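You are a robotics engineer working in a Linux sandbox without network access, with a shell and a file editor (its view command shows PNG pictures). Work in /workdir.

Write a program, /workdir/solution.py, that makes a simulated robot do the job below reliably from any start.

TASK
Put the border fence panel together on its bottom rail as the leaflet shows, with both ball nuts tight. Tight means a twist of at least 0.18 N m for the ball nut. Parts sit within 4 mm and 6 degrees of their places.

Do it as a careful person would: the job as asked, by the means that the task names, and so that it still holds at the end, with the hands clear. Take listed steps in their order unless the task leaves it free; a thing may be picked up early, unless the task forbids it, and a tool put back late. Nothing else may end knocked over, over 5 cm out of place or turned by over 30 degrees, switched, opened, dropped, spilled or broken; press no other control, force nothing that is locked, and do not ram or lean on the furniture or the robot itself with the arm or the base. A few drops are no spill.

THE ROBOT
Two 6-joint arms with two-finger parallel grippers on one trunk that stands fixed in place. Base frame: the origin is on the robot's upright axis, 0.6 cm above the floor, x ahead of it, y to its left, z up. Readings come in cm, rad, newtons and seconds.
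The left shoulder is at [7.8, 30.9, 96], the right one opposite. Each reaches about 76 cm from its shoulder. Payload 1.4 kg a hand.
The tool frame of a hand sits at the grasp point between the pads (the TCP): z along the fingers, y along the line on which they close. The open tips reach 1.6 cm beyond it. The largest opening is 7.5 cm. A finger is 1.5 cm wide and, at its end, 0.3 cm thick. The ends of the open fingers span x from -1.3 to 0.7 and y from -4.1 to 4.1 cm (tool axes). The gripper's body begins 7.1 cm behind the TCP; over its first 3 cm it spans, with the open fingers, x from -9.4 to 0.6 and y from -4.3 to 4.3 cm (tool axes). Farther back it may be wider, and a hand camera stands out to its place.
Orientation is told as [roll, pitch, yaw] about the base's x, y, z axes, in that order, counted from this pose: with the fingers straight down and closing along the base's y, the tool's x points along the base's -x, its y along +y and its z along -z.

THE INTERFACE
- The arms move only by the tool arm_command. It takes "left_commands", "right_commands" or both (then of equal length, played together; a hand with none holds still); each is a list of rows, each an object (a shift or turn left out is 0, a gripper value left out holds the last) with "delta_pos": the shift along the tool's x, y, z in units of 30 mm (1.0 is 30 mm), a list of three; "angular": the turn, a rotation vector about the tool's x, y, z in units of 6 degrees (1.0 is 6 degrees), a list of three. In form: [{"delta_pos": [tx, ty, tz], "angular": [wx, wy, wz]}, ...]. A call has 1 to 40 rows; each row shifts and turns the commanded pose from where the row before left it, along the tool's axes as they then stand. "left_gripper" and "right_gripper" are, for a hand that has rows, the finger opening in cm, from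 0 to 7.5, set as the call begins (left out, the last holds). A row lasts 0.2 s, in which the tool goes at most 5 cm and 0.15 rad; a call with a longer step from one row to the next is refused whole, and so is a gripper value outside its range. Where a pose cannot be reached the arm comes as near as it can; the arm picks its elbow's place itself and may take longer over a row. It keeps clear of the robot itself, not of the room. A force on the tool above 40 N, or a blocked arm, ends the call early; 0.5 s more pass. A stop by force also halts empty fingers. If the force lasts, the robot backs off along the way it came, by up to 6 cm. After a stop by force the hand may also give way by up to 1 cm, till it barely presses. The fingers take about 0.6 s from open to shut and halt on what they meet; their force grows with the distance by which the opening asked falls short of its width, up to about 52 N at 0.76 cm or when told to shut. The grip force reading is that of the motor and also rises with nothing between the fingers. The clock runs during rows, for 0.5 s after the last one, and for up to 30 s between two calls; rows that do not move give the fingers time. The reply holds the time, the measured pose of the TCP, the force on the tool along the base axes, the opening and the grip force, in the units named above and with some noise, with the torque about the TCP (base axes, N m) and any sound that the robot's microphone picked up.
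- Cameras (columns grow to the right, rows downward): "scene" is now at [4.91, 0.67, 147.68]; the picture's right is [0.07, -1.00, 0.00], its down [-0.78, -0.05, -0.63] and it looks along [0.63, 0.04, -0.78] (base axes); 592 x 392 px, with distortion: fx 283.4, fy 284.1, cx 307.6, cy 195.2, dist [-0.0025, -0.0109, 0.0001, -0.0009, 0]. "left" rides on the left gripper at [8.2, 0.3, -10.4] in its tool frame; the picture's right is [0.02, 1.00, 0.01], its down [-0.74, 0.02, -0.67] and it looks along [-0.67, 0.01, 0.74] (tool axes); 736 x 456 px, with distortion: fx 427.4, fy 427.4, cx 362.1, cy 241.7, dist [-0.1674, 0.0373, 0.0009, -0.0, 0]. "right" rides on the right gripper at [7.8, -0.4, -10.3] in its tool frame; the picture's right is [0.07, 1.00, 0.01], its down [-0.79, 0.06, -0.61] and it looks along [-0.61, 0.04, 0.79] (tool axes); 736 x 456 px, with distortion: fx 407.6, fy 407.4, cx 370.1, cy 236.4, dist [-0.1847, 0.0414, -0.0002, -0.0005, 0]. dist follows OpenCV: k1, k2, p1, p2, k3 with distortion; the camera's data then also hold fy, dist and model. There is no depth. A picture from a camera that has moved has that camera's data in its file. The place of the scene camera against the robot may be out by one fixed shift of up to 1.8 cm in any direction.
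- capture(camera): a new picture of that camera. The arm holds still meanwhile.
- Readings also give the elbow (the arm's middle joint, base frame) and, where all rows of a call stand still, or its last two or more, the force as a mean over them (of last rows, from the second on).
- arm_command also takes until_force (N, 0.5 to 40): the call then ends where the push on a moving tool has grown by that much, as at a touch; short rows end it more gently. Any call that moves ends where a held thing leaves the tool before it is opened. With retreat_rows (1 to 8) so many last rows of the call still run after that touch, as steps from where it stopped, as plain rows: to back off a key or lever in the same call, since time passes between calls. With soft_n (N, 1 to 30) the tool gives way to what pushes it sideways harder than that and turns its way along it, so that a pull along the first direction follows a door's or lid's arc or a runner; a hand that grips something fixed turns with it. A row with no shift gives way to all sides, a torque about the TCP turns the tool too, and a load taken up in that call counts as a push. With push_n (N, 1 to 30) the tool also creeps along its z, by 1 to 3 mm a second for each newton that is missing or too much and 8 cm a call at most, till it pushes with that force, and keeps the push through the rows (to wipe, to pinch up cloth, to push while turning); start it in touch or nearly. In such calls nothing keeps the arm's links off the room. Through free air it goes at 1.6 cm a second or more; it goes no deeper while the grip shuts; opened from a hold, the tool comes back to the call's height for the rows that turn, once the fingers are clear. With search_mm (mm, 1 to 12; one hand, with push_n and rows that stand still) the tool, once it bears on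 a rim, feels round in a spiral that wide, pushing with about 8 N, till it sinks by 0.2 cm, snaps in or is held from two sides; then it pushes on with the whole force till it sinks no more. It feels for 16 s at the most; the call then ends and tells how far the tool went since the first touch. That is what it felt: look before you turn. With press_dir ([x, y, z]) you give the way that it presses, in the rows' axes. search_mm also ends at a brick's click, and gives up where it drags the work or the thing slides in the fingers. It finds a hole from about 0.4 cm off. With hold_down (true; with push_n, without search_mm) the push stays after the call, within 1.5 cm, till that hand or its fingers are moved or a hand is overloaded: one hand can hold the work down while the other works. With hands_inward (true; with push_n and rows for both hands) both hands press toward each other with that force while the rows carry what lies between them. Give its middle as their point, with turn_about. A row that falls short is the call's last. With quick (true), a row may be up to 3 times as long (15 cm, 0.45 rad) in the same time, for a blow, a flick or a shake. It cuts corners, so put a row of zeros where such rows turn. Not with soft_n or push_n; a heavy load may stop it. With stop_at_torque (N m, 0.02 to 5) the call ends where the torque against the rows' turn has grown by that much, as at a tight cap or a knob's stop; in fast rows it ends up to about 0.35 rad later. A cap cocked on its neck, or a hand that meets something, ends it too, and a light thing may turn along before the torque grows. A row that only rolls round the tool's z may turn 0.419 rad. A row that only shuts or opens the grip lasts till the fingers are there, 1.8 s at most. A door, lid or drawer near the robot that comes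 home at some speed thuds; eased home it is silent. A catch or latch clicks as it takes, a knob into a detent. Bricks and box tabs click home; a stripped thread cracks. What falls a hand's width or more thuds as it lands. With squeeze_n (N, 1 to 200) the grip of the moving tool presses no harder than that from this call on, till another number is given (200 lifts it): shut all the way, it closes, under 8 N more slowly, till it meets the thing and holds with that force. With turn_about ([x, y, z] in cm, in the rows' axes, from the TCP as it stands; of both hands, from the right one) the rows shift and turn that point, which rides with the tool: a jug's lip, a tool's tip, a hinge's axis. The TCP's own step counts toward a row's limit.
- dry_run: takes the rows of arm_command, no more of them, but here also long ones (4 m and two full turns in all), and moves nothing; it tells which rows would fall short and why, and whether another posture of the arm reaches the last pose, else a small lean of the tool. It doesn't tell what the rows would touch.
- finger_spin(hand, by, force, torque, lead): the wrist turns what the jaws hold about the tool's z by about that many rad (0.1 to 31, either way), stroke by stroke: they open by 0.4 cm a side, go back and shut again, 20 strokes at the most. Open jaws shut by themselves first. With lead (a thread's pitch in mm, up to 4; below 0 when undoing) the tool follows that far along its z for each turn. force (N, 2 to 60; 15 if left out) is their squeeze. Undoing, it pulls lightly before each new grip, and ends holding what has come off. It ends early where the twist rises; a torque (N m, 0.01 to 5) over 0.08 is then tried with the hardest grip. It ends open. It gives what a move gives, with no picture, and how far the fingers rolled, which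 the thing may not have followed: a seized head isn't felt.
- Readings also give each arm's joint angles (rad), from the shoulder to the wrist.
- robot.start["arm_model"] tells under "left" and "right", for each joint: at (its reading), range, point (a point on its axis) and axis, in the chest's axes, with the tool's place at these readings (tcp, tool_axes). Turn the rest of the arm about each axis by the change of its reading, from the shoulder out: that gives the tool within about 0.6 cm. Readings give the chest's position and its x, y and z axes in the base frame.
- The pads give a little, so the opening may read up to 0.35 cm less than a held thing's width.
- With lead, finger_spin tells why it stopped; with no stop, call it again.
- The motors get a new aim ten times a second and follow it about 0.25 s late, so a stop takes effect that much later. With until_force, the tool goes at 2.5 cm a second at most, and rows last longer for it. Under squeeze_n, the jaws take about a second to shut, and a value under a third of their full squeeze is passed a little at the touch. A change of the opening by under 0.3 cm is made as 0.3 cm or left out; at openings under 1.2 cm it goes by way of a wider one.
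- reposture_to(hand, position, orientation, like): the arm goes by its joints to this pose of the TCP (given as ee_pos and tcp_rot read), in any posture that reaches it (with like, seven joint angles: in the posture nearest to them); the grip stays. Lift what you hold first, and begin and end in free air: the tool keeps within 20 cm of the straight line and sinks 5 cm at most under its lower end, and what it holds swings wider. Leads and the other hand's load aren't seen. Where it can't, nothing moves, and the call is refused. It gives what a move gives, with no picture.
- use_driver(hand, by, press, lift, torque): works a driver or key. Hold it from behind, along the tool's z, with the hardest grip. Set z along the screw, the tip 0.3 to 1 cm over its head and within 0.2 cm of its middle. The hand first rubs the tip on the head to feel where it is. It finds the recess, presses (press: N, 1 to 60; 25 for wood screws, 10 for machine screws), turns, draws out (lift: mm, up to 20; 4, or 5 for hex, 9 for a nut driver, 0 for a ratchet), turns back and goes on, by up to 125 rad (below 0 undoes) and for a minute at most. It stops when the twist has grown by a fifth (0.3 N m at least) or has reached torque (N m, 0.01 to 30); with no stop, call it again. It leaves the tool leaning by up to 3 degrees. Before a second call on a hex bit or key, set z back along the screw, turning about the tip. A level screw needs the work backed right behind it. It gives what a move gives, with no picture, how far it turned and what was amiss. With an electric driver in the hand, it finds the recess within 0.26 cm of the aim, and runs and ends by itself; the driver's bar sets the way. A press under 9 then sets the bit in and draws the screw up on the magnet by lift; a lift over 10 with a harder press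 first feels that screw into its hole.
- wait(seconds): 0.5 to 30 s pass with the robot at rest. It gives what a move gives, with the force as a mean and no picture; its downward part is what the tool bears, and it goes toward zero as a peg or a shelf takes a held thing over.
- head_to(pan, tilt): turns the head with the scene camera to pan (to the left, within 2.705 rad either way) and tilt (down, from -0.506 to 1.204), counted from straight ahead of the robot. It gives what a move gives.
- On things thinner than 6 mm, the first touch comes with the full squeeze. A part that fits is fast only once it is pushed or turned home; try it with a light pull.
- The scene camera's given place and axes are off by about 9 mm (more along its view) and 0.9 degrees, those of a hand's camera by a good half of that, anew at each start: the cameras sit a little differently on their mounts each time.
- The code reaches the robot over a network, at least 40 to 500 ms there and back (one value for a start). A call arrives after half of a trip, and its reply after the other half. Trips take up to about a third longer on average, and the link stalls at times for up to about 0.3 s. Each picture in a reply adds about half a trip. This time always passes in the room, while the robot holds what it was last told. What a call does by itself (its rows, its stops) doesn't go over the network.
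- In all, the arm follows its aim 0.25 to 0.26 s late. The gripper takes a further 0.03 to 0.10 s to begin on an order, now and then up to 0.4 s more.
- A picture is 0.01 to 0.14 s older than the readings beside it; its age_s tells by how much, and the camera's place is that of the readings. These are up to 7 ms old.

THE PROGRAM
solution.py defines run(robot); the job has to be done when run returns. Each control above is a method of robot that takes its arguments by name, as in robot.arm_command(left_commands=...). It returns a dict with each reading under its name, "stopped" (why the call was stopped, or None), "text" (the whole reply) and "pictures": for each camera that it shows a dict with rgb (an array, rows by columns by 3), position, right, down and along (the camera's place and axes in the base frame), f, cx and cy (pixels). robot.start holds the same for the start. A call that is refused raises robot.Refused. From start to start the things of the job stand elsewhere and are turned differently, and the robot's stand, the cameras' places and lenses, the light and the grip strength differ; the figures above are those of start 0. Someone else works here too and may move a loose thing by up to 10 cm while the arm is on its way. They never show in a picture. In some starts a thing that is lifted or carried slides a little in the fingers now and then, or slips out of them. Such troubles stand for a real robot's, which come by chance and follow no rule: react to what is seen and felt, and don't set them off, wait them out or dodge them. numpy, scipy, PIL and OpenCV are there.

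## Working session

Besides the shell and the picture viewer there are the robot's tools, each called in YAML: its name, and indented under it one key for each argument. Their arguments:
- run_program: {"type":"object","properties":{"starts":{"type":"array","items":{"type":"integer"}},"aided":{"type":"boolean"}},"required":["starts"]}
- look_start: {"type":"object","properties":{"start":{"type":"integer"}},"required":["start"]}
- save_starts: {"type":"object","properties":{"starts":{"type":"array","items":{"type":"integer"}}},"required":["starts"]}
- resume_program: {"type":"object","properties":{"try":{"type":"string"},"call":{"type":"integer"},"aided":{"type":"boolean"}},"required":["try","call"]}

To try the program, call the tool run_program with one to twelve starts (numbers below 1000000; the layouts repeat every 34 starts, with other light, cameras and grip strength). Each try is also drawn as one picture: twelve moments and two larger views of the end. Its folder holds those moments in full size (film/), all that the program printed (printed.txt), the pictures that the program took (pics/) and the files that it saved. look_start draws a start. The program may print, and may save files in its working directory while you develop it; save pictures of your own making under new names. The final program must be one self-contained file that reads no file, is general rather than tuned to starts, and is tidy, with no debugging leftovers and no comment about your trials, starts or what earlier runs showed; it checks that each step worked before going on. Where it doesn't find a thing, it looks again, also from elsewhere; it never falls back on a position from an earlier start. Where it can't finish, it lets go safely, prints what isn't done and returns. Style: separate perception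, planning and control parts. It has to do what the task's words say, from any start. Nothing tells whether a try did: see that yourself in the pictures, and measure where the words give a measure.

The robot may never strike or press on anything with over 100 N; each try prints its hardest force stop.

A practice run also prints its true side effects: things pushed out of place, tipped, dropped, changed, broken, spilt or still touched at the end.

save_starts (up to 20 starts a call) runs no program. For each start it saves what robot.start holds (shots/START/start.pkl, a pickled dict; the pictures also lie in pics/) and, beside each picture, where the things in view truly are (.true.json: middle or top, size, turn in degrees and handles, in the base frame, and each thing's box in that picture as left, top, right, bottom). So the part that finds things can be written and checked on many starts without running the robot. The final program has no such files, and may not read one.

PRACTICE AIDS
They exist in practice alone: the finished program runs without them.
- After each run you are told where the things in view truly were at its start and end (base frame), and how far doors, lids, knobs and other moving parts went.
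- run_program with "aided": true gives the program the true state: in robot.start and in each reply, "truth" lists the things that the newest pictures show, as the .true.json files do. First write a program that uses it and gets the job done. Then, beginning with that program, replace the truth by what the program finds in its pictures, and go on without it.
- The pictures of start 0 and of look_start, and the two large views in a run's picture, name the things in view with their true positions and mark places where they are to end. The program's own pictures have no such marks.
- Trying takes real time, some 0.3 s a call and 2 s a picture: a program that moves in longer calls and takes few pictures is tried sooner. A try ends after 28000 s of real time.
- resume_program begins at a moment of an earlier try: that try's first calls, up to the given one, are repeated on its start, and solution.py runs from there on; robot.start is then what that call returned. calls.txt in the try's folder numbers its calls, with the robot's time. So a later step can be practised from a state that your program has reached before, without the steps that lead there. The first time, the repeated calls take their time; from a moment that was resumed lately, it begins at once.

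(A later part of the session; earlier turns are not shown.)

```bash
cd /workdir/dev; cat src/65_eyes.py src/70_skills.py src/80_job.py
```

```text
# A nut's ball fits fairly well wherever its neck points.
LEAST_MERITS = {NUT: 0.64, BOTTOM_RAIL: 0.62}


class Eyes:
    """Takes pictures and brings what they show into the world."""

    def __init__(self, robot, world, driver):
        self.robot, self.world, self.driver = robot, world, driver

    def capture(self, name):
        return Picture(self.robot.capture(camera=name)["pictures"][name])

    def glance(self, arm, *things):
        """Measures these things with a hand's camera, and heeds nothing else."""
        self.driver.rest(arm)
        picture = self.capture(arm.name)
        for thing in things:
            self.world.measure(picture, arm.camera, thing, 0.62)

    def look(self, arm, *wanted):
        """Measures the wanted things, and the near ones, with a hand's camera.

        Tells for each whether it was seen, or None if it was out of view.
        """
        self.driver.rest(arm)
        world, picture, fits, seen = self.world, self.capture(arm.name), {}, {}
        near = [part for part in world.parts if norm(part.centre - arm.camera.pose[:3, 3]) < CLOSE_VIEW
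                and part.certainty and part.kind not in (LEAFLET, BOARD)]
        for thing in dict.fromkeys([world.rail, *wanted, *near]):
            least = LEAST_MERITS.get(thing.kind, 0.5) if thing in wanted else 0.68
            fit = world.measure(picture, arm.camera, thing, least, thing in wanted)
            if thing in world.of_kind(BOTTOM_RAIL, RACK) and fit and fit.merit < 0.6 and fit.shown > 0.3:
                if self.follow_fixtures(self.capture("scene")):
                    fit = world.measure(picture, arm.camera, thing, least)
            fits[thing], seen[thing] = fit, fit and bool(fit.merit >= least)
        doubtful = []
        for part in near:
            fit = fits[part]
            if fit and part.kind in LOOSE_KINDS and not part.is_held and fit.shown > 0.55:
                if fit.merit > 0.68:
                    part.note_sighting(arm.camera)
                elif part.certainty == SEEN:
                    part.certainty, seen[part] = SUSPECT, False
                elif not seen[part] and part in wanted and part.kind is NUT and part.is_loose:
                    part.certainty, world.clue = SUSPECT, part.centre
                    part.setbacks += 1
                elif not seen[part] and not part.is_locked:
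                    doubtful.append(part)
        if doubtful or world.unsure or world.missing(*LOOSE_KINDS):
            finder = Finder(world, picture, arm.camera, [part for part in world.unsure if not seen.get(part)])
            finder.trace_boards(0.8)
            self.drop_gone(finder, doubtful)
            finder.find_parts()
        return seen

    def drop_gone(self, finder, doubtful):
        for part in doubtful:
            if finder.is_gone(part):
                self.world.lose(part)

    def follow_fixtures(self, scene):
        """Tells whether someone has moved the bottom rail or a board, and notes where to."""
        world, moves = self.world, [0]
        for fixture in world.of_kind(BOTTOM_RAIL, RACK, BOARD):
            fit, before = world.match(scene, world.head, fixture), fixture.centre
            if fit and fit.merit < 0.55:
                world.measure(scene, world.head, fixture, upset=4.0)
                moves.append(norm(fixture.centre - before))
        return max(moves) > 0.3

    def overview(self):
        """Looks over the whole bench with the head's camera, for what has been moved or is not yet found."""
        world, scene = self.world, self.capture("scene")
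        if world.head is None:
            world.head = Frame(world, scene.told_pose, [1.1, 1.1, 1.3, 0.01, 0.01, 0.01])
        self.follow_fixtures(scene)
        finder = Finder(world, scene, world.head)
        finder.find_fixtures()
        if not world.missing(*FIXTURES):
            fits = {part: world.match(scene, world.head, part) for part in world.parts if part.is_loose and part.certainty}
            self.drop_gone(finder, [part for part, fit in fits.items() if not fit or fit.merit < 0.5])
            finder.find_parts()
        return scene


# =============================================================================
# Control: skills
# =============================================================================

PARKED = np.array([0.9, -0.45, 0.15, 1.1, 0, 0])
ROUGH = (0.25, 0.25, 0.3, 0.03, 0.03, 0.03)
GRASPING = (0.13, 0.13, 0.13, 0.02, 0.02, 0.03)
MATING = (0.1, 0.1, 0.35, 0.02, 0.02, 0.035)
PLACING = (0.07, 0.07, 0.12, 0.03, 0.03, 0.025)
SLIP = (0.12, 0.01, 0.12, 0.004, 0.03, 0.004)
SETTLING = (0.1, 0.1, 0.2, 0.02, 0.02, 0.03)
NUDGE = (0.15, 0.15, 0.003, 0.0003, 0.0003, 0.01)
FULL_SQUEEZE, NUT_SQUEEZE = 200, 40
FIRM_TWIST = 0.28


def parked(arm):
    return PARKED * (SIDES[arm.name], 1, 1, 1, 1, 1)


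class Hands:
    """What the two arms can do with a part."""

    def __init__(self, world, driver, eyes):
        self.world, self.driver, self.eyes = world, driver, eyes

    def park(self, arm):
        if np.abs(parked(arm) - arm.joints).max() > 0.05:
            self.driver.travel(arm, parked(arm))

    def go(self, arm, joints, opening=None):
        """Travels to the joint angles, sending the other arm away if that is in the way."""
        other = self.world.other(arm)
        if np.isfinite(joints).all():
            (centres, radii), (others, sizes) = arm.spheres(joints, arm.opening), other.spheres(other.joints, other.opening)
            if (cdist(centres, others) - radii[:, None] - sizes).min() < 9:
                self.park(other)
        try:
            self.driver.travel(arm, joints, opening)
        except Setback:
            self.park(other)
            self.driver.travel(arm, joints, opening)

    def go_to_any(self, arm, views):
        """Takes the open hand to the first of the view points that it can get to."""
        for joints in views[:3]:
            with contextlib.suppress(Setback):
                self.driver.travel(arm, joints, FULL_OPENING)
                return True
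        return False

    def inspect(self, part, arm, anew=False):
        """Looks at a part, from new view points if asked or if need be. Tells whether it is where it is thought to be."""
        for looker in (None, arm, self.world.other(arm))[anew:]:
            if not looker or self.go_to_any(looker, views_of_part(self.world, looker, part, (18, 34))):
                if self.eyes.look(looker or arm, part)[part]:
                    return True
            if part not in self.world.parts:
                return False
        self.world.lose(part)
        return False

    def has_load(self, arm):
        width = arm.load.kind.width * self.world.size
        return 0.6 * width < arm.opening < 1.45 * width

    def check_grip(self, arm):
        if not self.has_load(arm):
            raise Setback(f"the {arm.load.kind.name} is not in the fingers")

    def reach_for(self, arm, part, hold, opening):
        """Brings the open fingers round a part."""
        driver = self.driver
        for _ in range(3):
            expected = part.centre
            self.go(arm, arm.solve(standoff(part.kind, part.pose @ hold)), opening)
            if not self.eyes.look(arm, part)[part]:
                if part in self.world.parts:
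                    self.inspect(part, arm)
                raise Setback(f"the {part.kind.name} is not to be seen where it was")
            if norm(part.centre - expected) < 0.8:
                break
        grasp = part.pose @ hold
        driver.settle(arm, standoff(part.kind, grasp), arm.pose[:3, 3], ROUGH, 3)
        driver.glide(arm, grasp)
        if driver.settle(arm, grasp, apply(arm.pose, (0, 0, 1)), GRASPING, 4) > 5:
            driver.glide(arm, standoff(part.kind, grasp))
            part.upset(0.5)
            raise Setback(f"the fingers do not get round the {part.kind.name}")

    def pick(self, move):
        arm, part, driver = move.arm, move.part, self.driver
        self.reach_for(arm, part, move.hold, move.opening)
        source = Station(part.pose, lift_of(part.kind))
        driver.grip(arm, 0, squeeze_n=FULL_SQUEEZE)
        driver.relax(arm)
        self.world.seize(arm, part)
        self.check_grip(arm)
        if not self.lift(arm, source.rise):
            self.let_go(arm, source, move.opening)
            raise Setback(f"the {part.kind.name} does not come up")
        self.check_grip(arm)
        part.loosen(SLIP, arm.pose)
        if not self.recognise_load(arm):
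            driver.glide(arm, source.pose @ move.hold, free=False)
            self.let_go(arm, source, move.opening)
            self.inspect(part, arm, anew=True)
            raise Setback(f"the {part.kind.name} does not sit in the fingers as it should")

    def recognise_load(self, arm):
        """Tells whether the hand's own camera, or else the other's, sees the load about where it is thought to be."""
        part, helper = arm.load, self.world.other(arm)
        seen = self.eyes.look(arm, part)[part]
        if seen is False and self.go_to_any(helper, views_of_part(self.world, helper, part, (18, 40))):
            return self.eyes.look(helper, part)[part]
        return seen is not False

    def lift(self, arm, rise):
        """Raises the load, by stages if it comes out of a hole in which it may jam. Tells whether it came."""
        start = arm.pose
        for height in (1.8, rise) if arm.load.kind in BARS else (rise,):
            self.driver.glide(arm, shift(z=height) @ start, free=height == rise)
            if arm.pose[2, 3] - start[2, 3] < 0.85 * height - 1.1:
                self.driver.glide(arm, start, free=False)
                return False
        return True

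    def drag(self, move):
        """Slides a shoe along with the shut fingertips in its hole."""
        arm, part, driver = move.arm, move.part, self.driver
        self.reach_for(arm, part, inverse(part.pose) @ shift(z=0.5) @ part.pose @ move.hold, 0)
        run = np.r_[(move.target.pose - part.pose)[:2, 3], 0]
        shares = np.r_[0, 0, np.linspace(0, 1, int(norm(run) / 0.5) + 2)]
        driver.press(arm, shift(*np.outer(run, shares)) @ part.pose @ move.hold, part.centre, -3 * UP)
        part.local = inverse(part.parent.pose) @ shift(*run) @ part.pose
        part.upset(1.0)
        driver.glide(arm, shift(z=2) @ arm.pose)
        driver.glide(arm, standoff(part.kind, part.pose @ move.hold))
        if not self.inspect(part, arm):
            raise Setback(f"the {part.kind.name} did not come along")

    def aim(self, mates, axes, height):
        """The tool pose that holds the carried part, with these axes against the rail, so high above where it mates."""
        part = mates[0].part
        place = pose((self.world.rail.pose @ axes)[:3, :3])
        points, targets = np.array([mate.point for mate in mates]), np.array([mate.there for mate in mates])
        if len(mates) > 1:
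            run = targets[-1] - targets[0]
            place = turn(Z, wrap(np.arctan2(run[1], run[0]) - heading(place), np.pi)) @ place
        place[:3, 3] = targets.mean(axis=0) + height * UP - apply(place, points.mean(axis=0) * self.world.size)
        return place @ inverse(part.local)

    def confirm(self, arm, mates, limit):
        """Looks at the mates, with the other hand too if need be, till their gaps are well known."""
        things = dict.fromkeys([mate.base for mate in mates] + [arm.load])
        helper, used = self.world.other(arm), [arm]
        self.eyes.look(arm, *things)
        for _ in range(1 + len(mates)):
            worst = max(mates, key=lambda mate: mate.doubt)
            if worst.doubt < limit or not self.go_to_any(helper, views_of_mate(self.world, helper, worst)):
                break
            self.eyes.look(helper, *things)
            used = [helper]
        return used[0], things

    def engage(self, arm, mates, axes):
        """Lowers the load till its mates have entered each other."""
        driver, part = self.driver, arm.load
        span = max(abs(mate.point[0]) for mate in mates)
        tolerances = np.minimum(MATING, (1, 1, 1, 1, 1, 0.12 / (span + 1)))
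        is_watched, (entry, play) = part.kind not in BARS, (0.1, 0.45) if part.kind is NUT else (0.4, 0.9)

        def middle():
            return np.mean([mate.here for mate in mates], axis=0)

        def is_in():
            self.check_grip(arm)
            if is_watched:
                part.loosen(SLIP, arm.pose)
                self.eyes.look(watcher, *things)
            gaps = np.array([mate.here - mate.there for mate in mates])
            log('   depth', *gaps, (arm.command - arm.joints - driver.trails[arm].lead(arm.joints, 0)) * 1e3)
            return gaps[:, Z].max() < -entry and norm(gaps[:, :2]).max() < play

        for attempt in range(4):
            if attempt or is_watched or mates[0].doubt > 0.13:
                driver.glide(arm, self.aim(mates, axes, 0.9))
                watcher, things = self.confirm(arm, mates, 0.1 / (1 + attempt))
                log('doubt', mates[0].doubt, rel_truth(part))
            if part.kind is POST:
                diagonal = self.world.rail.pose[:3, :2] @ (np.sign(mates[0].base_point[0]), -(-1) ** attempt) / 2 ** 0.5
                tools = corner_first(self.aim(mates, axes, 0), mates[0].there, diagonal)
                driver.glide(arm, tools[0])
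                driver.settle(arm, tools[0], middle(), tolerances, 5)
                driver.press(arm, tools, middle(), np.outer(np.arange(len(tools)) > 6, 1.5 * diagonal)
                             - np.outer(np.arange(len(tools)) > 2, 2 * UP))
            else:
                driver.settle(arm, self.aim(mates, axes, 0.6), middle(), tolerances, 5)
                driver.glide(arm, self.aim(mates, axes, -0.7), 0.3, free=False)
            if is_in():
                return
            tool = self.aim(mates, axes, -0.4)
            driver.press(arm, spiral(tool, middle(), 0.35, 0.3 / (span + 6)), middle(), -2.5 * UP)
            if is_in():
                return
            part.loosen(SLIP, arm.pose)
            self.world.rail.loosen(NUDGE)
        raise Setback(f"the {part.kind.name} does not go in")

    def let_go(self, arm, station, opening):
        part = arm.load
        self.driver.relax(arm)
        part.seat = station.seat
        part.ride_on(self.world.rail if part.seat else self.world.table)
        self.driver.grip(arm, max(opening, arm.opening + 1.0))
        if part.kind is SHOE or not part.seat:
            part.come_to_rest(station.pose)
        part.loosen(SETTLING)
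        if part.seat:
            self.world.rail.loosen(NUDGE)
        self.driver.glide(arm, standoff(part.kind, arm.pose), 1.0)

    def bring(self, arm, tool):
        self.go(arm, arm.solve(tool))
        self.check_grip(arm)
        arm.load.loosen(SLIP, arm.pose)

    def set_down(self, arm, station):
        driver, part = self.driver, arm.load

        def tool(height):
            return shift(z=height) @ station.pose @ inverse(part.local)

        self.bring(arm, tool(station.rise))
        self.eyes.look(arm, part)
        driver.glide(arm, tool(0.6))
        driver.settle(arm, tool(0.5), part.centre, (0.4, 0.4, 0.25, 0.02, 0.02, 0.08), 4)
        driver.press(arm, tool(np.linspace(0.4, -0.1, 5)), part.centre, -0.5 * UP)

    def give_up_load(self, arm):
        """Puts the load aside or, if there is no room for that, lowers it onto whatever is below."""
        move = MovePlanner(self.world, arm.load).plan([])
        if move:
            self.set_down(arm, move.target)
        else:
            way = arm.solve(shift(z=-np.arange(0, arm.load.centre[Z] - self.world.bench, 0.5)) @ arm.pose)
            self.driver.follow(arm, way[np.logical_and.accumulate(arm.joint_room(way) > -0.02)], free=False, until_force=8)
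        self.let_go(arm, Station(arm.load.pose, 0), 0)

    def hover_over_hole(self, arm, mates, axes):
        """Holds a shoe just over its hole."""
        for _ in range(3):
            self.driver.glide(arm, self.aim(mates, axes, 0.8))
            self.confirm(arm, mates, 0.08)
            if self.driver.settle(arm, self.aim(mates, axes, 0.15), mates[0].here, PLACING) < 2.5:
                return
            arm.load.upset(0.5)
            arm.upset(0.5)
        raise Setback("the picket shoe does not come over its hole")

    def fit(self, arm, station):
        """Takes the load to its seat."""
        driver, part, seat = self.driver, arm.load, station.seat
        stages = stages_of(self.world, part, seat, station.pose)
        axes = inverse(self.world.rail.pose) @ station.pose
        approaches = np.array([self.aim(stages[0], axes, height) for height in (2.5, 2.1, 1.7, 1.3)])
        self.bring(arm, approaches[arm.joint_room(arm.solve(approaches)).clip(max=0.05).argmax()])
        part.haunts.append(station.pose)
        if seat.kind is SHOE:
            self.hover_over_hole(arm, stages[0], axes)
            return
        for mates in stages:
            self.engage(arm, mates, axes)
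        if seat.kind is NUT:
            driver.press(arm, swung(arm.pose, part.point(), UP, FIRST_TURNS), part.point(), -2 * UP)
        else:
            depth = self.world.on_rail(seat.x, seat.z)[2, 3] - mates[0].there[2]
            driver.glide(arm, self.aim(mates, axes, depth - 0.3), 0.4, free=False)

    def put(self, move):
        arm, part, seat = move.arm, move.part, move.target.seat
        if seat:
            self.fit(arm, move.target)
        else:
            self.set_down(arm, move.target)
        self.check_grip(arm)
        self.let_go(arm, move.target, move.opening)
        if not self.inspect(part, arm):
            raise Setback(f"the {part.kind.name} is not where it was put")
        log('PUT', part.kind.name, seat and (seat.x, round(seat.misfit(part), 2)), rel_truth(part))
        if seat and seat.misfit(part) > 1 and self.inspect(part, self.world.other(arm), anew=True) and seat.misfit(part) > 1:
            part.seat = None
            raise Setback(f"the {part.kind.name} does not sit right")

    def turn_nut(self, nut, stroke, sense):
        """Makes one stroke, clockwise for a sense of 1, which ends early if the nut stands firm.
        Gives the twist (N m) that it met at the end."""
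        driver, arm, turned = self.driver, stroke.arm, 0
        way = arm.solve(shift(*nut.point(z=BALL_HEIGHT)) @ stroke.tools[::sense])
        way = way[arm.joint_room(way) > 0]
        if len(way) < 3 or not driver.follow(arm, way[norm(way - arm.joints).argmin()::-1]):
            raise Setback("the hand cannot swing round the ball nut")
        driver.grip(arm, 0, squeeze_n=NUT_SQUEEZE)
        for piece in np.array_split(way, len(way) // 7 + 1 if nut.seat.height_of(nut) < 0.35 else 1):
            is_holding = arm.opening > 0.8 * NUT.width * nut.size and driver.follow(arm, piece, free=False)
            if not is_holding or sense * arm.moment[Z] > FIRM_TWIST + 0.1:
                break
            turned += STROKE_STEP * len(piece)
        strained = arm.moment[Z]
        driver.grip(arm, STROKE_OPENING)
        nut.correct([0, 0, -sense * THREAD_LEAD * turned, 0, 0, 0])
        nut.loosen([0.05, 0.05, 0.05, 0.01, 0.01, 0])
        log('   stroke %.2f' % turned, strained, arm.moment[Z], 'h %.2f' % nut.seat.height_of(nut), rel_truth(nut))
        return sense * (strained - arm.moment[Z])

    def tighten(self, nut):
        """Runs a nut down its stud till it stands firm twice, with a twist well over the one asked for."""
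        stroke, firm = plan_stroke(self.world, nut), 0
        if not stroke:
            raise Setback("no hand can turn the ball nut")
        arm, heights = stroke.arm, [nut.seat.height_of(nut)]
        per_round = int(20 / (STROKE_STEP * len(stroke.tools))) + 1
        self.park(self.world.other(arm))
        self.reach_for(arm, nut, inverse(nut.pose) @ shift(*nut.point(z=BALL_HEIGHT)) @ stroke.entry, STROKE_OPENING)
        while firm < 2 and (len(heights) <= per_round or heights[-1] < heights[-1 - per_round] - 0.1):
            firm = (firm + 1) * (self.turn_nut(nut, stroke, 1) > FIRM_TWIST)
            self.eyes.glance(arm, self.world.rail, *self.world.of_kind(TOP_RAIL), nut)
            heights.append(nut.seat.height_of(nut))
        nut.is_tight = firm == 2 and heights[-1] < 0.3
        if firm == 2 and not nut.is_tight:
            for _ in heights:
                self.turn_nut(nut, stroke, -1)
            nut.seat = None
        self.leave_nut(arm, nut, stroke)
        if not nut.is_tight:
            self.inspect(nut, arm)
            raise Setback("the ball nut does not come tight")

    def leave_nut(self, arm, nut, stroke):
        ball = shift(*nut.point(z=BALL_HEIGHT))
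        way = arm.solve(ball @ stroke.tools)
        first, last = (np.nanargmin(norm(way - joints)) for joints in (arm.joints, arm.solve(ball @ stroke.entry)))
        self.driver.follow(arm, way[np.linspace(first, last, abs(first - last) + 1).astype(int)])
        self.driver.glide(arm, standoff(NUT, arm.pose), 1.0)


# =============================================================================
# Control: the job
# =============================================================================

MOST_SETBACKS_IN_ALL = 40


class Job:
    def __init__(self, robot):
        self.robot, self.world = robot, World()
        for name in SIDES:
            self.world.arms[name] = Arm(self.world, name, robot.start, robot.start["pictures"][name])
        self.driver = Driver(robot, self.world)
        self.eyes = Eyes(robot, self.world, self.driver)
        self.hands = Hands(self.world, self.driver, self.eyes)
        self.part, self.bound_for, self.setbacks, self.idle_steps = None, (), 0, 0

    def get_bearings(self):
        """Draws the arms in and aside, and finds the fixtures, turning the head if it must."""
        for arm in self.world.arms.values():
            drawn_in = np.r_[arm.joints[0], PARKED[1:]]
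            self.driver.follow(arm, np.r_[np.linspace(arm.joints, drawn_in, 8), np.linspace(drawn_in, parked(arm), 14)])
        self.driver.call("wait", seconds=0.5)
        pan, tilt = self.robot.start["head pan, tilt"]
        for aside in (0.3, -0.3, 0):
            scene = self.eyes.overview()
            if not self.world.missing(*FIXTURES):
                return scene
            self.driver.call("head_to", pan=pan + aside, tilt=tilt)
            self.world.head = None
        raise Setback("the bottom rail, the boards and the leaflet are not all to be seen")

    def calibrate(self, arm):
        """Learns the errors of an arm and its camera from views of the rail and of its own fingers."""
        world = self.world
        self.eyes.glance(arm, arm)
        for distances in ((28, 38), (20, 30), (18, 28)):
            last = unit(arm.camera.pose[:3, 3] - world.rail.centre)
            views = views_of_part(world, arm, world.rail, distances, lambda way: (way @ last < 0.88) & (way[:, 2] > 0.55))
            if self.hands.go_to_any(arm, views):
                self.eyes.glance(arm, world.rail, arm)

    def search(self, scene, most_views):
        """Looks round with the hands, and in between with the head, till the kit is complete."""
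        world = self.world
        search, vain_views = Search(world, scene, world.clue), 0
        for _ in range(most_views):
            if not world.missing(*LOOSE_KINDS):
                break
            vain_views += not world.unsure
            if vain_views % 5 == 2 or len(world.of_kind(*BARS)) < 6 and vain_views < 2:
                self.overlook()
                vain_views += 1
            arm, views = search.next_views()
            if self.hands.go_to_any(arm, views):
                self.eyes.look(arm)
                search.note_view(arm)
            else:
                self.hands.park(world.other(arm))
        world.clue = None

    def overlook(self):
        for arm in self.world.arms.values():
            self.hands.park(arm)
        return self.eyes.overview()

    def prepare(self):
        scene = self.get_bearings()
        for arm in self.world.arms.values():
            self.hands.park(self.world.other(arm))
            self.calibrate(arm)
        self.search(scene, 25)
        return True

    def recover(self):
        """After a setback: lets an empty hand open, and takes the hands up from the work."""
        part = self.world.load
        if part and self.hands.has_load(part.parent):
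            self.driver.glide(part.parent, shift(z=2) @ part.parent.pose)
        elif part:
            self.world.lose(part)
            self.driver.grip(part.parent, part.kind.width + 1.5)
            self.driver.glide(part.parent, standoff(part.kind, part.parent.pose))

    def take_stock(self):
        """Looks for what has been moved or lost, and notes what has been found in its seat."""
        world = self.world
        self.eyes.overview()
        if world.clue is not None:
            self.search(self.overlook(), 12)
        for part, seat in itertools.product(world.parts, open_seats(world)):
            if part.is_loose and part.kind is seat.kind and part.certainty == SURE and seat.misfit(part) < 0.8:
                part.seat = seat
                part.ride_on(world.rail)

    def look_again(self):
        """With no move in sight: searches for what is missing, and has a new look at what is wanted next."""
        world = self.world
        self.search(self.overlook(), 15)
        for part in world.of_kind(*(seat.kind for seat in ready_steps(world)[0])):
            if part.is_loose and part in world.parts:
                self.hands.inspect(part, world.nearest_arm(part.centre), anew=True)

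    def carry_out(self, move):
        log('MOVE', move.part.kind.name, move.arm.name, move.part.centre, 'cost %.1f' % move.cost, 'hold', move.hold[:3, 3], 'tilt %.0f' % (np.arccos(-move.hold[2, 2]) / DEG), 'open %.1f' % move.opening, move.target.seat.x if move.target.seat else move.target.pose[:3, 3])
        self.part, self.bound_for = move.part, move.seats
        move.part.setbacks += 0.25 * (not move.target.seat)
        if move.part.is_held:
            self.hands.put(move)
        elif move.opening:
            self.hands.pick(move)
        else:
            self.hands.drag(move)

    def step(self):
        """Does what is due next. Tells whether anything is left that can be done."""
        world, self.part = self.world, None
        if world.load:
            move = seat_or_put_aside(world, self.bound_for * (world.load.setbacks < MOST_SETBACKS), world.load)
        else:
            self.take_stock()
            self.part = next(iter(slack_nuts(world)), None)
            if self.part and self.part.setbacks < MOST_SETBACKS:
                self.hands.tighten(self.part)
                return True
            if not open_seats(world):
                return not self.passes_inspection()
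            move = next_move(world, may_skip=self.idle_steps > 2)
        self.idle_steps = 0 if move else self.idle_steps + 1
        if move:
            self.carry_out(move)
        elif not world.load:
            self.look_again()
        return self.idle_steps < 5

    def passes_inspection(self):
        """Looks at the finished panel with both hands. Tells whether every part is still in its seat."""
        for arm in self.world.arms.values():
            self.hands.park(self.world.other(arm))
            if self.hands.go_to_any(arm, views_of_part(self.world, arm, self.world.of_kind(TOP_RAIL)[0], (26, 40))):
                self.eyes.look(arm)
        return not open_seats(self.world)

    def attempt(self, action):
        """Gives what the action gives, or None after a setback, from which it recovers."""
        try:
            return action()
        except (Setback, ValueError) as setback:
            print(f"Setback: {setback}.")
            log('SETBACK', setback if isinstance(setback, Setback) else __import__('traceback').format_exc())
            self.setbacks += 1
            if self.part:
                self.part.setbacks += 1
            with contextlib.suppress(Setback, ValueError):
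                self.recover()
        return None

    def work(self):
        if any(self.attempt(self.prepare) for _ in range(3)):
            while self.setbacks < MOST_SETBACKS_IN_ALL and self.attempt(self.step) is not False:
                pass

    def stand_clear(self):
        """Puts down what is still held, and takes the arms away."""
        if self.world.load:
            self.attempt(functools.partial(self.hands.give_up_load, self.world.load.parent))
        for arm in 2 * list(self.world.arms.values()):
            self.attempt(functools.partial(self.hands.park, arm))

    def report(self):
        undone = [f"the {seat.kind.name} at {seat.x:+.0f} cm is not in place" for seat in open_seats(self.world)]
        undone += [f"the ball nut at {nut.seat.x:+.0f} cm is not tight" for nut in slack_nuts(self.world)]
        print(f"Not done: {'; '.join(undone)}." if undone else "The panel is together and both ball nuts are tight.")


def run(robot):
    job = Job(robot)
    try:
        job.work()
    finally:
        job.stand_clear()
        job.report()
```

```bash
cd /workdir/dev; cat src/52_moves.py src/53_order.py; cat g5.py
```

```text
# =============================================================================
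# Planning: grasps, and moves from one place to another
# =============================================================================

TILTS = np.arange(-50, 101, 6) * DEG
FINGERTIP = 1.62
EASY_MOVE = 3.0
STROKE_STEP, STROKE_OPENING = 0.135, 5.2
FIRST_TURNS = -np.arange(0, 1.21, 0.1)
HAND_BULGES = np.array([(9.2, 0, -11.5), (-8.0, 0, -7.1), (-4.4, 0, -18)])

# Where a part may be gripped: x and z on the part, and the drawback of that spot.
GRIP_SPOTS = {
    SHOE: [(0, 0.6, 0)],
    PLAIN: [(0, 18.2, 0.2), (0, 16.5, 0.1), (0, 14.0, 0), (0, 10.5, 0)],
    TWISTED: [(0, 20.2, 0.2), (0, 18.5, 0.1), (0, 16.8, 0)],
    POST: [(0, 14.8, 0.1), (0, 13.0, 0), (0, 10.5, 0)],
    TOP_RAIL: [(x, z, (x / 4) ** 2 + 2 * (z > 1)) for x in (0, -1, 1, -2, 2, -4, 4, -6, 6) for z in (0.4, 1.5)],
    NUT: [(0, BALL_HEIGHT, 0)],
    FINIAL: [(0, 1.2, 0), (0, 4.1, 2.5)],
}


@dataclass(eq=False)
class Seat:
    """Where the leaflet wants a part: along the bottom rail, with its foot this high over the bench.
    It comes straight down from a rise above that."""
    kind: Kind
    x: float
    z: float
    rise: float

    def stations(self, world):
        """The top rail's holes leave it room to go on aslant, which is easier to reach."""
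        slants = np.array([0, 3, -3, 5, -5, 7, -7] if self.kind is TOP_RAIL else [0]) * DEG
        return [Station(world.on_rail(self.x, self.z) @ turn(Z, yaw) @ turn(X, slant), self.rise, self, 130 * slant ** 2)
                for yaw in np.arange(0, 6.28, self.kind.period) for slant in slants]

    def height_of(self, part):
        return apply(inverse(part.world.on_rail(self.x, self.z)), part.point())[Z]

    def misfit(self, part):
        """How far a part is off this seat, as a share of what will do. A nut sits higher till it is tight."""
        place = inverse(part.world.on_rail(self.x, self.z)) @ part.pose
        yaw = wrap(heading(place), self.kind.period) * (self.kind is not NUT)
        play = 0.3 + 0.03 * max(self.z - RAIL_TOP, 0)
        rise = 1.4 if self.kind is NUT and not part.is_tight else 0.3
        return max(norm(place[:2, 3]) / play, abs(place[2, 3]) / rise, lean(place) / (5 * DEG), abs(yaw) / (8 * DEG))


PICKETS = list(zip((PLAIN, TWISTED, TWISTED, PLAIN), PICKET_PLACES))
SHORT_FIRST = sorted(PICKETS, key=lambda picket: picket[0] is TWISTED)
LEAFLET_STEPS = [
    [Seat(SHOE, x, RAIL_TOP, 3) for x in PICKET_PLACES],
    [Seat(kind, x, HOLE_FLOOR, 7) for kind, x in SHORT_FIRST],
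    [Seat(POST, x, HOLE_FLOOR, 6) for x in POST_PLACES],
    [Seat(TOP_RAIL, 0, HOLE_FLOOR + POST_SHOULDER, 7.5)],
    [Seat(NUT, x, HOLE_FLOOR + POST_SHOULDER + TOP_RAIL_THICKNESS, 4) for x in POST_PLACES],
    [Seat(FINIAL, x, HOLE_FLOOR + kind.shape.extent[2] - SOCKET_DEPTH, 4) for kind, x in SHORT_FIRST],
]


@dataclass
class Station:
    """A pose of a part, how far the part moves straight up or down there, and the seat that this is, if any."""
    pose: np.ndarray
    rise: float
    seat: Seat = None
    drawback: float = 0.0


@dataclass
class Holds:
    """Tool poses in a part's axes, their drawbacks, and how wide the fingers open for them."""
    poses: np.ndarray
    drawbacks: np.ndarray
    opening: float


@dataclass
class Move:
    """One pick and place or, with no opening, one drag. The hold is the tool's pose in the part's axes.
    The part is bound for one of the seats, now or by further moves; with none it is only put aside."""
    part: Part
    arm: Arm
    hold: np.ndarray
    opening: float
    target: Station
    cost: float
    seats: tuple = ()


def cheapest(moves):
    return min((move for move in moves if move and np.isfinite(move.cost)), key=lambda move: move.cost, default=None)


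def lift_of(kind):
    return 5.0 if kind in BARS else 3.5


def spine_of(kind):
    """Points along a part's longest axis."""
    extent = kind.shape.extent
    return kind.shape.centre + np.outer(np.linspace(-0.5, 0.5, 30), extent * np.eye(3)[extent.argmax()])


def holds_across(world, kind, place, closings):
    """Tool poses in the axes of a part that has this pose, with the fingers closing in these directions."""
    holds, drawbacks = [np.zeros((0, 4, 4))], [np.zeros(0)]
    for closing, (x, z, drawback) in itertools.product(closings, GRIP_SPOTS[kind]):
        along_axis = abs(closing @ place[:3, 2])
        if max(abs(closing[2]), along_axis) < 0.6:
            spot = apply(place, np.array([x, 0, z]) * world.size)
            fingertips = spot + np.outer((-1, 0, 1), closing) * (kind.width / 2 + 1) * (kind in (NUT, FINIAL))
            height = spot[2] - (place[2, 3] if kind is SHOE and lean(place) < 0.6 else world.support(fingertips).max())
            depth = np.clip(FINGERTIP + 0.25 - height, 0.4, 1.3)
            lift = np.maximum((FINGERTIP - depth) * np.cos(TILTS) + 0.45 * np.abs(np.sin(TILTS)) + 0.2 - height, 0)
            front = unit(np.cross(UP, closing))
            upright = pose(np.c_[front, closing, np.cross(front, closing)], spot)
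            holds.append(inverse(place) @ shift(z=lift) @ upright @ turn(Y, -TILTS) @ shift(z=-depth))
            drawbacks.append(drawback + 3 * along_axis + 0.1 * (TILTS - 0.5) ** 2)
    holds, drawbacks = np.concatenate(holds), np.concatenate(drawbacks)
    x, _, z = np.moveaxis((inverse(holds)[:, None] @ shift(*spine_of(kind).T * world.size))[..., :3, 3], -1, 0)
    is_clear = ~((z < np.where(x < 2, PALM + 0.6, PALM - 2 * (kind is TOP_RAIL))) & (x > -11) & (x < 11)).any(axis=1)
    return holds[is_clear], drawbacks[is_clear]


def possible_holds(world, kind, place):
    """By the faces with the fingers wide or narrow and, for small things, also over the corners."""
    width, around = kind.width * world.size, turn(Z, np.arange(24) * 15 * DEG)[:, :3, 1]
    level = apply(turn(Z, np.arctan2(place[1, 2], place[0, 2])), around)
    poses, drawbacks = holds_across(world, kind, place, level if kind is NUT else around[::6] @ place[:3, :3].T)
    if kind is TOP_RAIL:
        poses, drawbacks = (each[np.abs(poses[:, 0, 1]) < 0.5] for each in (poses, drawbacks))
    holds = [Holds(poses, drawbacks, width + 1.6), Holds(poses, drawbacks + 0.6, width + 0.9)]
    if kind in (SHOE, FINIAL):
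        poses, drawbacks = holds_across(world, kind, place, np.delete(around, np.s_[::6], 0) @ place[:3, :3].T)
        holds.append(Holds(poses, drawbacks + 1.5, 1.33 * width + 0.9))
    return holds


def standoff(kind, tools):
    """The poses from which the open hand comes to these grasps, and to which it withdraws."""
    if kind in BARS:
        return tools @ shift(z=-4.5)
    return shift(z=2.5 if kind is FINIAL else 1.5) @ tools @ shift(z=-3.0)


def swung(tool, point, axis, angles):
    """The tool pose turned by each of the angles about an axis through a point."""
    swings = np.array([from_twist(np.r_[0, 0, 0, angle * axis]) for angle in angles])
    return shift(*point) @ swings @ shift(*-point) @ tool


def spiral(tool, point, radius, swing):
    """Tool poses that spiral out from this one and back, swinging about the upright through a point."""
    rows = np.arange(1, 25)
    growth = np.minimum(rows / 17, (rows[-1] - rows) / 5).clip(0, 1)
    offsets = shift(radius * growth * np.cos(1.0 * rows), radius * growth * np.sin(1.0 * rows))
    return offsets @ swung(tool, point, UP, swing * growth * np.sin(0.6 * rows))


def corner_first(tool, point, diagonal):
    """Tool poses that dip one corner of a blunt foot into its hole, slide it home and set it upright."""
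    rows = np.arange(20)
    along = np.interp(rows, (4, 10), (-0.4, 0.05))
    height = np.interp(rows, (0, 4, 12, 19), (0.7, 0, 0, -0.4))
    tilt = np.interp(rows, (10, 17), (0.13, 0))
    return shift(*(np.outer(diagonal, along) + np.outer(UP, height))) @ swung(tool, point, np.cross(UP, diagonal), tilt)


@dataclass
class Stroke:
    """Tool poses against the middle of a ball nut that swing clockwise about its stud, and one to come in by."""
    arm: Arm
    tools: np.ndarray
    entry: np.ndarray
    merit: float


def plan_stroke(world, nut):
    """The longest stroke, preferably with the fingers pointing down, or None."""
    strokes, yaws = [], -np.arange(0, 10, STROKE_STEP)
    for arm in world.arms.values():
        room = Room(world, arm, [nut], partner=False)
        for tilt in np.arange(-20, 90, 6) * DEG:
            tools = tool_axes(yaws, tilt) @ shift(z=-0.5)
            joints = arm.solve(shift(*nut.point(z=BALL_HEIGHT)) @ np.array([tools, standoff(NUT, tools)]))
            good = (arm.joint_room(joints) > 0.05) & (np.abs(joints[..., 4]) < 1.15)
            if good.any():
                good[good] = room.ease(joints[good], STROKE_OPENING) > 0.9
            for first, last in np.flatnonzero(np.diff(np.r_[0, good[0], 0])).reshape(-1, 2):
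                entries = tools[first:last][good[1, first:last]]
                if len(entries):
                    strokes.append(Stroke(arm, tools[first:last], entries[len(entries) // 2], (last - first) * (2 - tilt)))
    return max(strokes, key=lambda stroke: stroke.merit, default=None)


class MovePlanner:
    """Chooses the arm, the grasp and, where one move will not do, a stopover for a part.
    A held part is never quite where it was planned to be in the fingers, and is given some slack."""

    def __init__(self, world, part, without=()):
        self.world, self.part, self.kind, self.slack = world, part, part.kind, 0.3 * part.is_held
        self.rooms = {arm: Room(world, arm, [part, *without], partner=False) for arm in world.arms.values()}
        if part.is_held:
            self.grasps = [(part.parent, Holds(inverse(part.local)[None], np.zeros(1), part.parent.opening + 1.2))]
        else:
            self.grasps = self.grasps_at([Station(part.pose, lift_of(part.kind))], possible_holds(world, part.kind, part.pose))

    def costs(self, arm, stations, holds, rough=False):
        """How awkward it is to work at each station (rows) with each hold; rough leaves out the obstacles."""
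        places = shift(z=self.slack) @ np.array([station.pose for station in stations])[:, None]
        tools = places @ holds.poses
        away, above = standoff(self.kind, tools), shift(z=[[station.rise - 2 * self.slack] for station in stations]) @ tools
        keys = [tools, away, above] + ([] if rough else [(tools + away) / 2, (tools + above) / 2])
        if self.kind is NUT and stations[0].seat:
            keys += [places @ turn(Z, swing) @ holds.poses for swing in FIRST_TURNS[6::6]]
        joints = arm.solve(np.stack(keys, axis=2))
        lowest = (tools[..., 2, :3] @ HAND_BULGES.T + tools[..., 2, 3:]).min(axis=-1)
        room = arm.joint_room(joints).min(axis=2) * (lowest > self.world.bench + 2.3)
        costs = np.where(room > 0.015, 2 * np.maximum(1 - room / 0.2, 0) ** 2, np.inf)
        costs += np.nan_to_num(0.5 * joints[..., 0, 4] ** 4) + holds.drawbacks + [[station.drawback] for station in stations]
        for key in range(0 if rough else len(keys)):
            alive = np.isfinite(costs)
            if alive.any():
                ease = self.rooms[arm].ease(joints[alive, key], holds.opening)
                costs[alive] += np.where(ease > 0.3, 3 * np.maximum(1 - ease / 1.3, 0) ** 2, np.inf)
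        return costs

    def grasps_at(self, stations, choices):
        """Pairs of an arm and the holds that it can use at one of the stations, with that cost in their drawbacks."""
        grasps, random = [], np.random.default_rng()
        for arm, holds in itertools.product(self.rooms, choices if stations else []):
            costs = self.costs(arm, stations, holds).min(axis=0) + random.uniform(0, self.part.setbacks, len(holds.poses))
            usable = np.argsort(costs)[:min(np.isfinite(costs).sum(), 120)]
            if len(usable):
                grasps.append((arm, Holds(holds.poses[usable], costs[usable], holds.opening)))
        return grasps

    def best_move(self, grasps, targets):
        best = None
        for arm, holds in sorted(grasps, key=lambda grasp: grasp[1].drawbacks[0]):
            if not best or holds.drawbacks[0] < best.cost:
                costs = self.costs(arm, targets, holds)
                target, hold = np.unravel_index(costs.argmin(), costs.shape)
                best = cheapest([best, Move(self.part, arm, holds.poses[hold], holds.opening, targets[target], costs.min())])
        return best

    def rough_costs(self, grasps, targets):
        return np.min([np.full(len(targets), np.inf)] + [self.costs(arm, targets, holds, True).min(axis=1)
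                                                         for arm, holds in grasps], axis=0)

    def stopovers(self, leaning):
        """Flat, free places where the part can rest with this lean, and how cramped each is."""
        world, kind, random = self.world, self.kind, np.random.default_rng()
        count, margin = (1000, 1.0) if kind is TOP_RAIL else (150, 2.5)
        spots, room, free = bench_grid(world, 1.0), Room(world, None, [self.part], partner=False), np.zeros((200, 200))
        along, back, _ = apply(inverse(world.rail.pose), spots).T
        free[tuple(spots[:, :2].T.astype(int))] = np.min([
            room.box_distances(spots + UP)[~room.is_flat].min(axis=0), np.abs(world.inside_boards(spots)) + 0.5,
            world.inside_bench(spots), world.off_chocks(spots), np.maximum(np.abs(along) - 18, -back - 4)], axis=0)
        is_near = np.hypot(spots[:, 0] - 6, np.abs(spots[:, 1]) - 30) < 58
        spots = random.choice(spots[is_near & (free[tuple(spots[:, :2].T.astype(int))] > 1.5)], 25 * count)
        places = shift(*spots.T) @ turn(Z, random.uniform(-np.pi, np.pi, len(spots))) @ kind.resting(leaning, world.size)
        spheres = cargo_spheres(kind, world.size, np.eye(4))
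        cells = np.round(places[:, :2, :3] @ spheres[:, :3].T + places[:, :2, 3:]).astype(int)
        gaps = (free[cells[:, 0], cells[:, 1]] - spheres[:, 3]).min(axis=1)
        if kind in BARS:
            gaps = np.minimum(gaps, np.abs(apply(inverse(world.rail.pose), spots)[:, 0]) - 22)
        chosen = np.flatnonzero(gaps > np.clip(gaps.max() - 1, 0.5, margin))[:count]
        headroom = room.box_distances(spots[chosen] + 12 * UP).min(axis=0)
        cramped = 0.5 * np.maximum(11 - headroom, 0)
        for other in world.parts:
            if kind in BARS and other.is_loose and other is not self.part:
                cramped += 0.5 * np.maximum(14 + 12 * (other.kind is SHOE) - norm((spots[chosen] - other.centre)[:, :2]), 0)
        return [Station(place, 3.0) for place in places[chosen]], cramped

    def by_stopover(self, targets):
        """The first of two moves that bring the part to one of the targets, with the cost of both.
        A thing that lies may be laid down again, another way round."""
        may_lie = self.kind.leans and (self.part.is_held or lean(self.part.pose) > 0.5)
        moves = []
        for leaning in (0, self.kind.leans[0]) if may_lie else (0,):
            stopovers, cramped = self.stopovers(leaning)
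            if not stopovers:
                continue
            onward = self.grasps_at(targets, possible_holds(self.world, self.kind, stopovers[0].pose)[:1])
            dead_end = 15 * bool(targets) + 5 * leaning
            rough = cramped + self.rough_costs(self.grasps, stopovers) + np.minimum(self.rough_costs(onward, stopovers), dead_end)
            for rank, index in enumerate(np.argsort(rough)[:min(np.isfinite(rough).sum(), 40)]):
                move = self.best_move(self.grasps, [stopovers[index]])
                if move:
                    second = self.best_move(onward, [stopovers[index]])
                    move.cost += 1 + 0.3 * cramped[index] + (min(second.cost, dead_end) if second else dead_end)
                    moves.append(move)
                if moves and cheapest(moves).cost < 1 + 0.3 * rank:
                    break
        return cheapest(moves)

    def slides(self):
        """Stations to which the part can slide straight, touching nothing and crossing no board's edge."""
        world, room = self.world, Room(self.world, None, [self.part], partner=False)
        steps = turn(Z, np.arange(36) * 10 * DEG + heading(world.of_kind(RACK)[0].pose))[:, None, :3, 0] * np.arange(19)[:, None]
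        points = self.part.centre + steps + 0.5 * UP
        to_things = room.box_distances(points.reshape(-1, 3))[~room.is_flat].min(axis=0).reshape(points.shape[:2])
        to_edges = world.inside_boards(points) * np.sign(world.inside_boards(self.part.centre))
        gaps = np.minimum([to_things, to_edges, world.inside_bench(points)], 2.0)
        is_free = np.logical_and.accumulate((gaps > gaps[..., :1] - 0.15).all(axis=0), axis=1)
        return [Station(shift(*step) @ self.part.pose, 3.0) for step in steps[:, 3::3][is_free[:, 3::3]]]

    def hooks(self, count=2500):
        """Holds that put the shut fingertips into a shoe's hole, steeply enough to pull it along."""
        yaws, tilts, rolls = np.random.default_rng().uniform((-np.pi, -0.6, -1.5), (np.pi, 1.15, 1.5), (count, 3)).T
        axes = tool_axes(yaws, tilts) @ turn(Z, rolls)
        tip, shank = (ring(z, (front - back) / 2, outer, x=(front + back) / 2) @ axes[:, Z, :3].T
                      for z, back, front, _, outer in FINGER_SECTIONS[[-1, 4]])
        hole = self.part.centre + UP * (SHOE_HEIGHT * self.world.size / 2 - 0.3)
        tools = shift(*hole) @ shift(z=tip.mean(axis=0) - tip.min(axis=0)) @ axes @ shift(z=-FINGERTIP)
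        slope = shank.min(axis=0) - tip.min(axis=0)
        return Holds(inverse(self.part.pose) @ tools[slope > 0.9], 3 * np.maximum(1.6 - slope[slope > 0.9], 0), 0.0)

    def by_dragging(self):
        """A move that slides a shoe to where the fingers can get round it."""
        if self.kind is not SHOE or self.part.is_held:
            return None
        hooks, ends = self.grasps_at([Station(self.part.pose, 2.0)], [self.hooks()]), self.slides()
        choices, moves = possible_holds(self.world, SHOE, self.part.pose)[1:], []
        for index in np.random.default_rng().permutation(len(ends)):
            move = self.best_move(hooks, [ends[index]]) if len(moves) < 40 else None
            if move:
                on_way = [Station(between(self.part.pose, move.target.pose, share), 0.0) for share in np.linspace(0, 1, 8)]
                move.cost += self.costs(move.arm, on_way, Holds(move.hold[None], np.zeros(1), 0.0)).max()
                onward = [np.exp(-holds.drawbacks).sum() for _, holds in self.grasps_at([move.target], choices)]
                move.cost += 0.1 * norm(move.target.pose[:3, 3] - self.part.point())
                move.cost += 8 - np.log(sum(onward)) if onward else np.inf
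                moves.append(move)
        return cheapest(moves)

    def plan(self, targets, direct_only=False):
        direct = self.best_move(self.grasps, targets) if targets else None
        if direct_only or (direct and direct.cost < EASY_MOVE):
            return direct
        return cheapest([direct, self.grasps and self.by_stopover(targets)]) or self.by_dragging()


# =============================================================================
# Planning: what to do next
# =============================================================================

MOST_SETBACKS = 7


def open_seats(world):
    taken = [part.seat for part in world.parts]
    return [seat for step in LEAFLET_STEPS for seat in step if seat not in taken]


def slack_nuts(world):
    return [nut for nut in world.of_kind(NUT) if nut.seat and not nut.is_tight]


def is_ready(world, seat):
    """Whether all is in place that cannot be fitted after this seat is filled."""
    waiting = open_seats(world)
    if seat.kind in (SHOE, *BARS):
        return seat is next(other for other in waiting if other.x == seat.x)
    return waiting[0].kind is seat.kind


def plan_for(world, seats, parts):
    """The best move of one of the parts toward one of the seats."""
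    planners = [MovePlanner(world, part) for part in parts if any(part.kind is seat.kind for seat in seats)]
    for direct_only, seat in itertools.product((True, False), seats):
        move = cheapest(planner.plan(seat.stations(world), direct_only) for planner in planners if planner.kind is seat.kind)
        if move and (move.cost < EASY_MOVE or not direct_only):
            move.seats = seats
            return move
    return None


def ready_steps(world):
    """The leaflet's steps, each cut down to the seats that can be filled now."""
    steps = [[seat for seat in step if seat in open_seats(world) and is_ready(world, seat)] for step in LEAFLET_STEPS]
    return [seats for seats in steps if seats]


def seat_or_put_aside(world, seats, part):
    return plan_for(world, seats, [part]) or MovePlanner(world, part).plan([])


def clear_the_way(world, wanted, loose):
    """A move that puts aside something which keeps the hands from a wanted part."""
    for part in (part for part in wanted if not MovePlanner(world, part).grasps):
        near = [other for other in loose if other.kind not in (part.kind, PLAIN, TWISTED)
                and norm((other.centre - part.centre)[:2]) < 18]
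        for blockers in [*itertools.combinations(near, 1), *itertools.combinations(near, 2)][:8]:
            planner = MovePlanner(world, part, blockers)
            if planner.grasps or planner.by_dragging():
                move = cheapest(MovePlanner(world, blocker).plan([]) for blocker in blockers)
                if move:
                    return move
    return None


def next_move(world, may_skip):
    """The next move for an empty hand, or None. A later step of the leaflet is taken up only if skipping is allowed."""
    loose = [part for part in world.parts if part.is_loose and part.certainty == SURE and part.setbacks < MOST_SETBACKS]
    steps = ready_steps(world)
    move = cheapest(seat_or_put_aside(world, steps[0], part) for part in loose if world.is_on_panel(part.centre))
    for seats in steps[:None if may_skip else 1]:
        wanted = [part for part in loose if any(part.kind is seat.kind for seat in seats)]
        move = move or plan_for(world, seats, wanted) or clear_the_way(world, wanted, loose)
    return move
# scene perception on the first picture of runs: g5.py [fix] run..
from sol import *
import sys
def scene_world(run,parts=True):
    d=undump('/workdir/runs/%s/raw/000.pkl'%run);st=int(run.split('start')[1])%34;pic=Picture(dict(d['meta'],rgb=cv2.imdecode(d['png'],1)))
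    w=World();s=pickle.load(open('/workdir/shots/0/start.pkl','rb'))
    for h in SIDES: a=w.arms[h]=Arm(w,h,s,s['pictures'][h]);a.joints=a.command=parked(a)
    w.head=Frame(w,pic.told_pose,[1.1,1.1,1.3,.01,.01,.01]);H.labels={}
    f=Finder(w,pic,w.head);f.find_fixtures()
    if parts and not w.missing(*FIXTURES): f.find_parts()
    return w,pic,f,st
if __name__=='__main__':
  fix=sys.argv[1]=='fix'
  for run in sys.argv[1+fix:]:
    run=run.split('/')[-1];w,pic,f,st=scene_world(run,not fix)
    if w.missing(*FIXTURES): print(run,'missing fixtures');continue
    F=inverse(w.front);le=F@w.of_kind(LEAFLET)[0].pose;r=F@w.rail.pose
    o='le %3.0f %3.0f %3.0fdeg rail %3.0f %3.0f %3.0fdeg boards %s'%(*le[:2,3],heading(le)/DEG,*r[:2,3],heading(r)/DEG,' '.join('%.0f'%apply(F@b.pose,b.shape.solids[0]*w.size)[:,1].min() for b in w.of_kind(RACK,BOARD)))
    if not fix and st<22:
        tr=saved_truth(st);off=[t for t in tr if t['name']=='bottom rail'][0]['centre']-w.rail.centre
        o+=''.join(' MISS %s%s'%(t['name'].split()[-1],np.round(t['centre'][:2])) for t in tr if min(norm(p.centre+off-t['centre']) for p in w.parts)>2.5)
    print(run.replace('start',''),o,flush=True)
```

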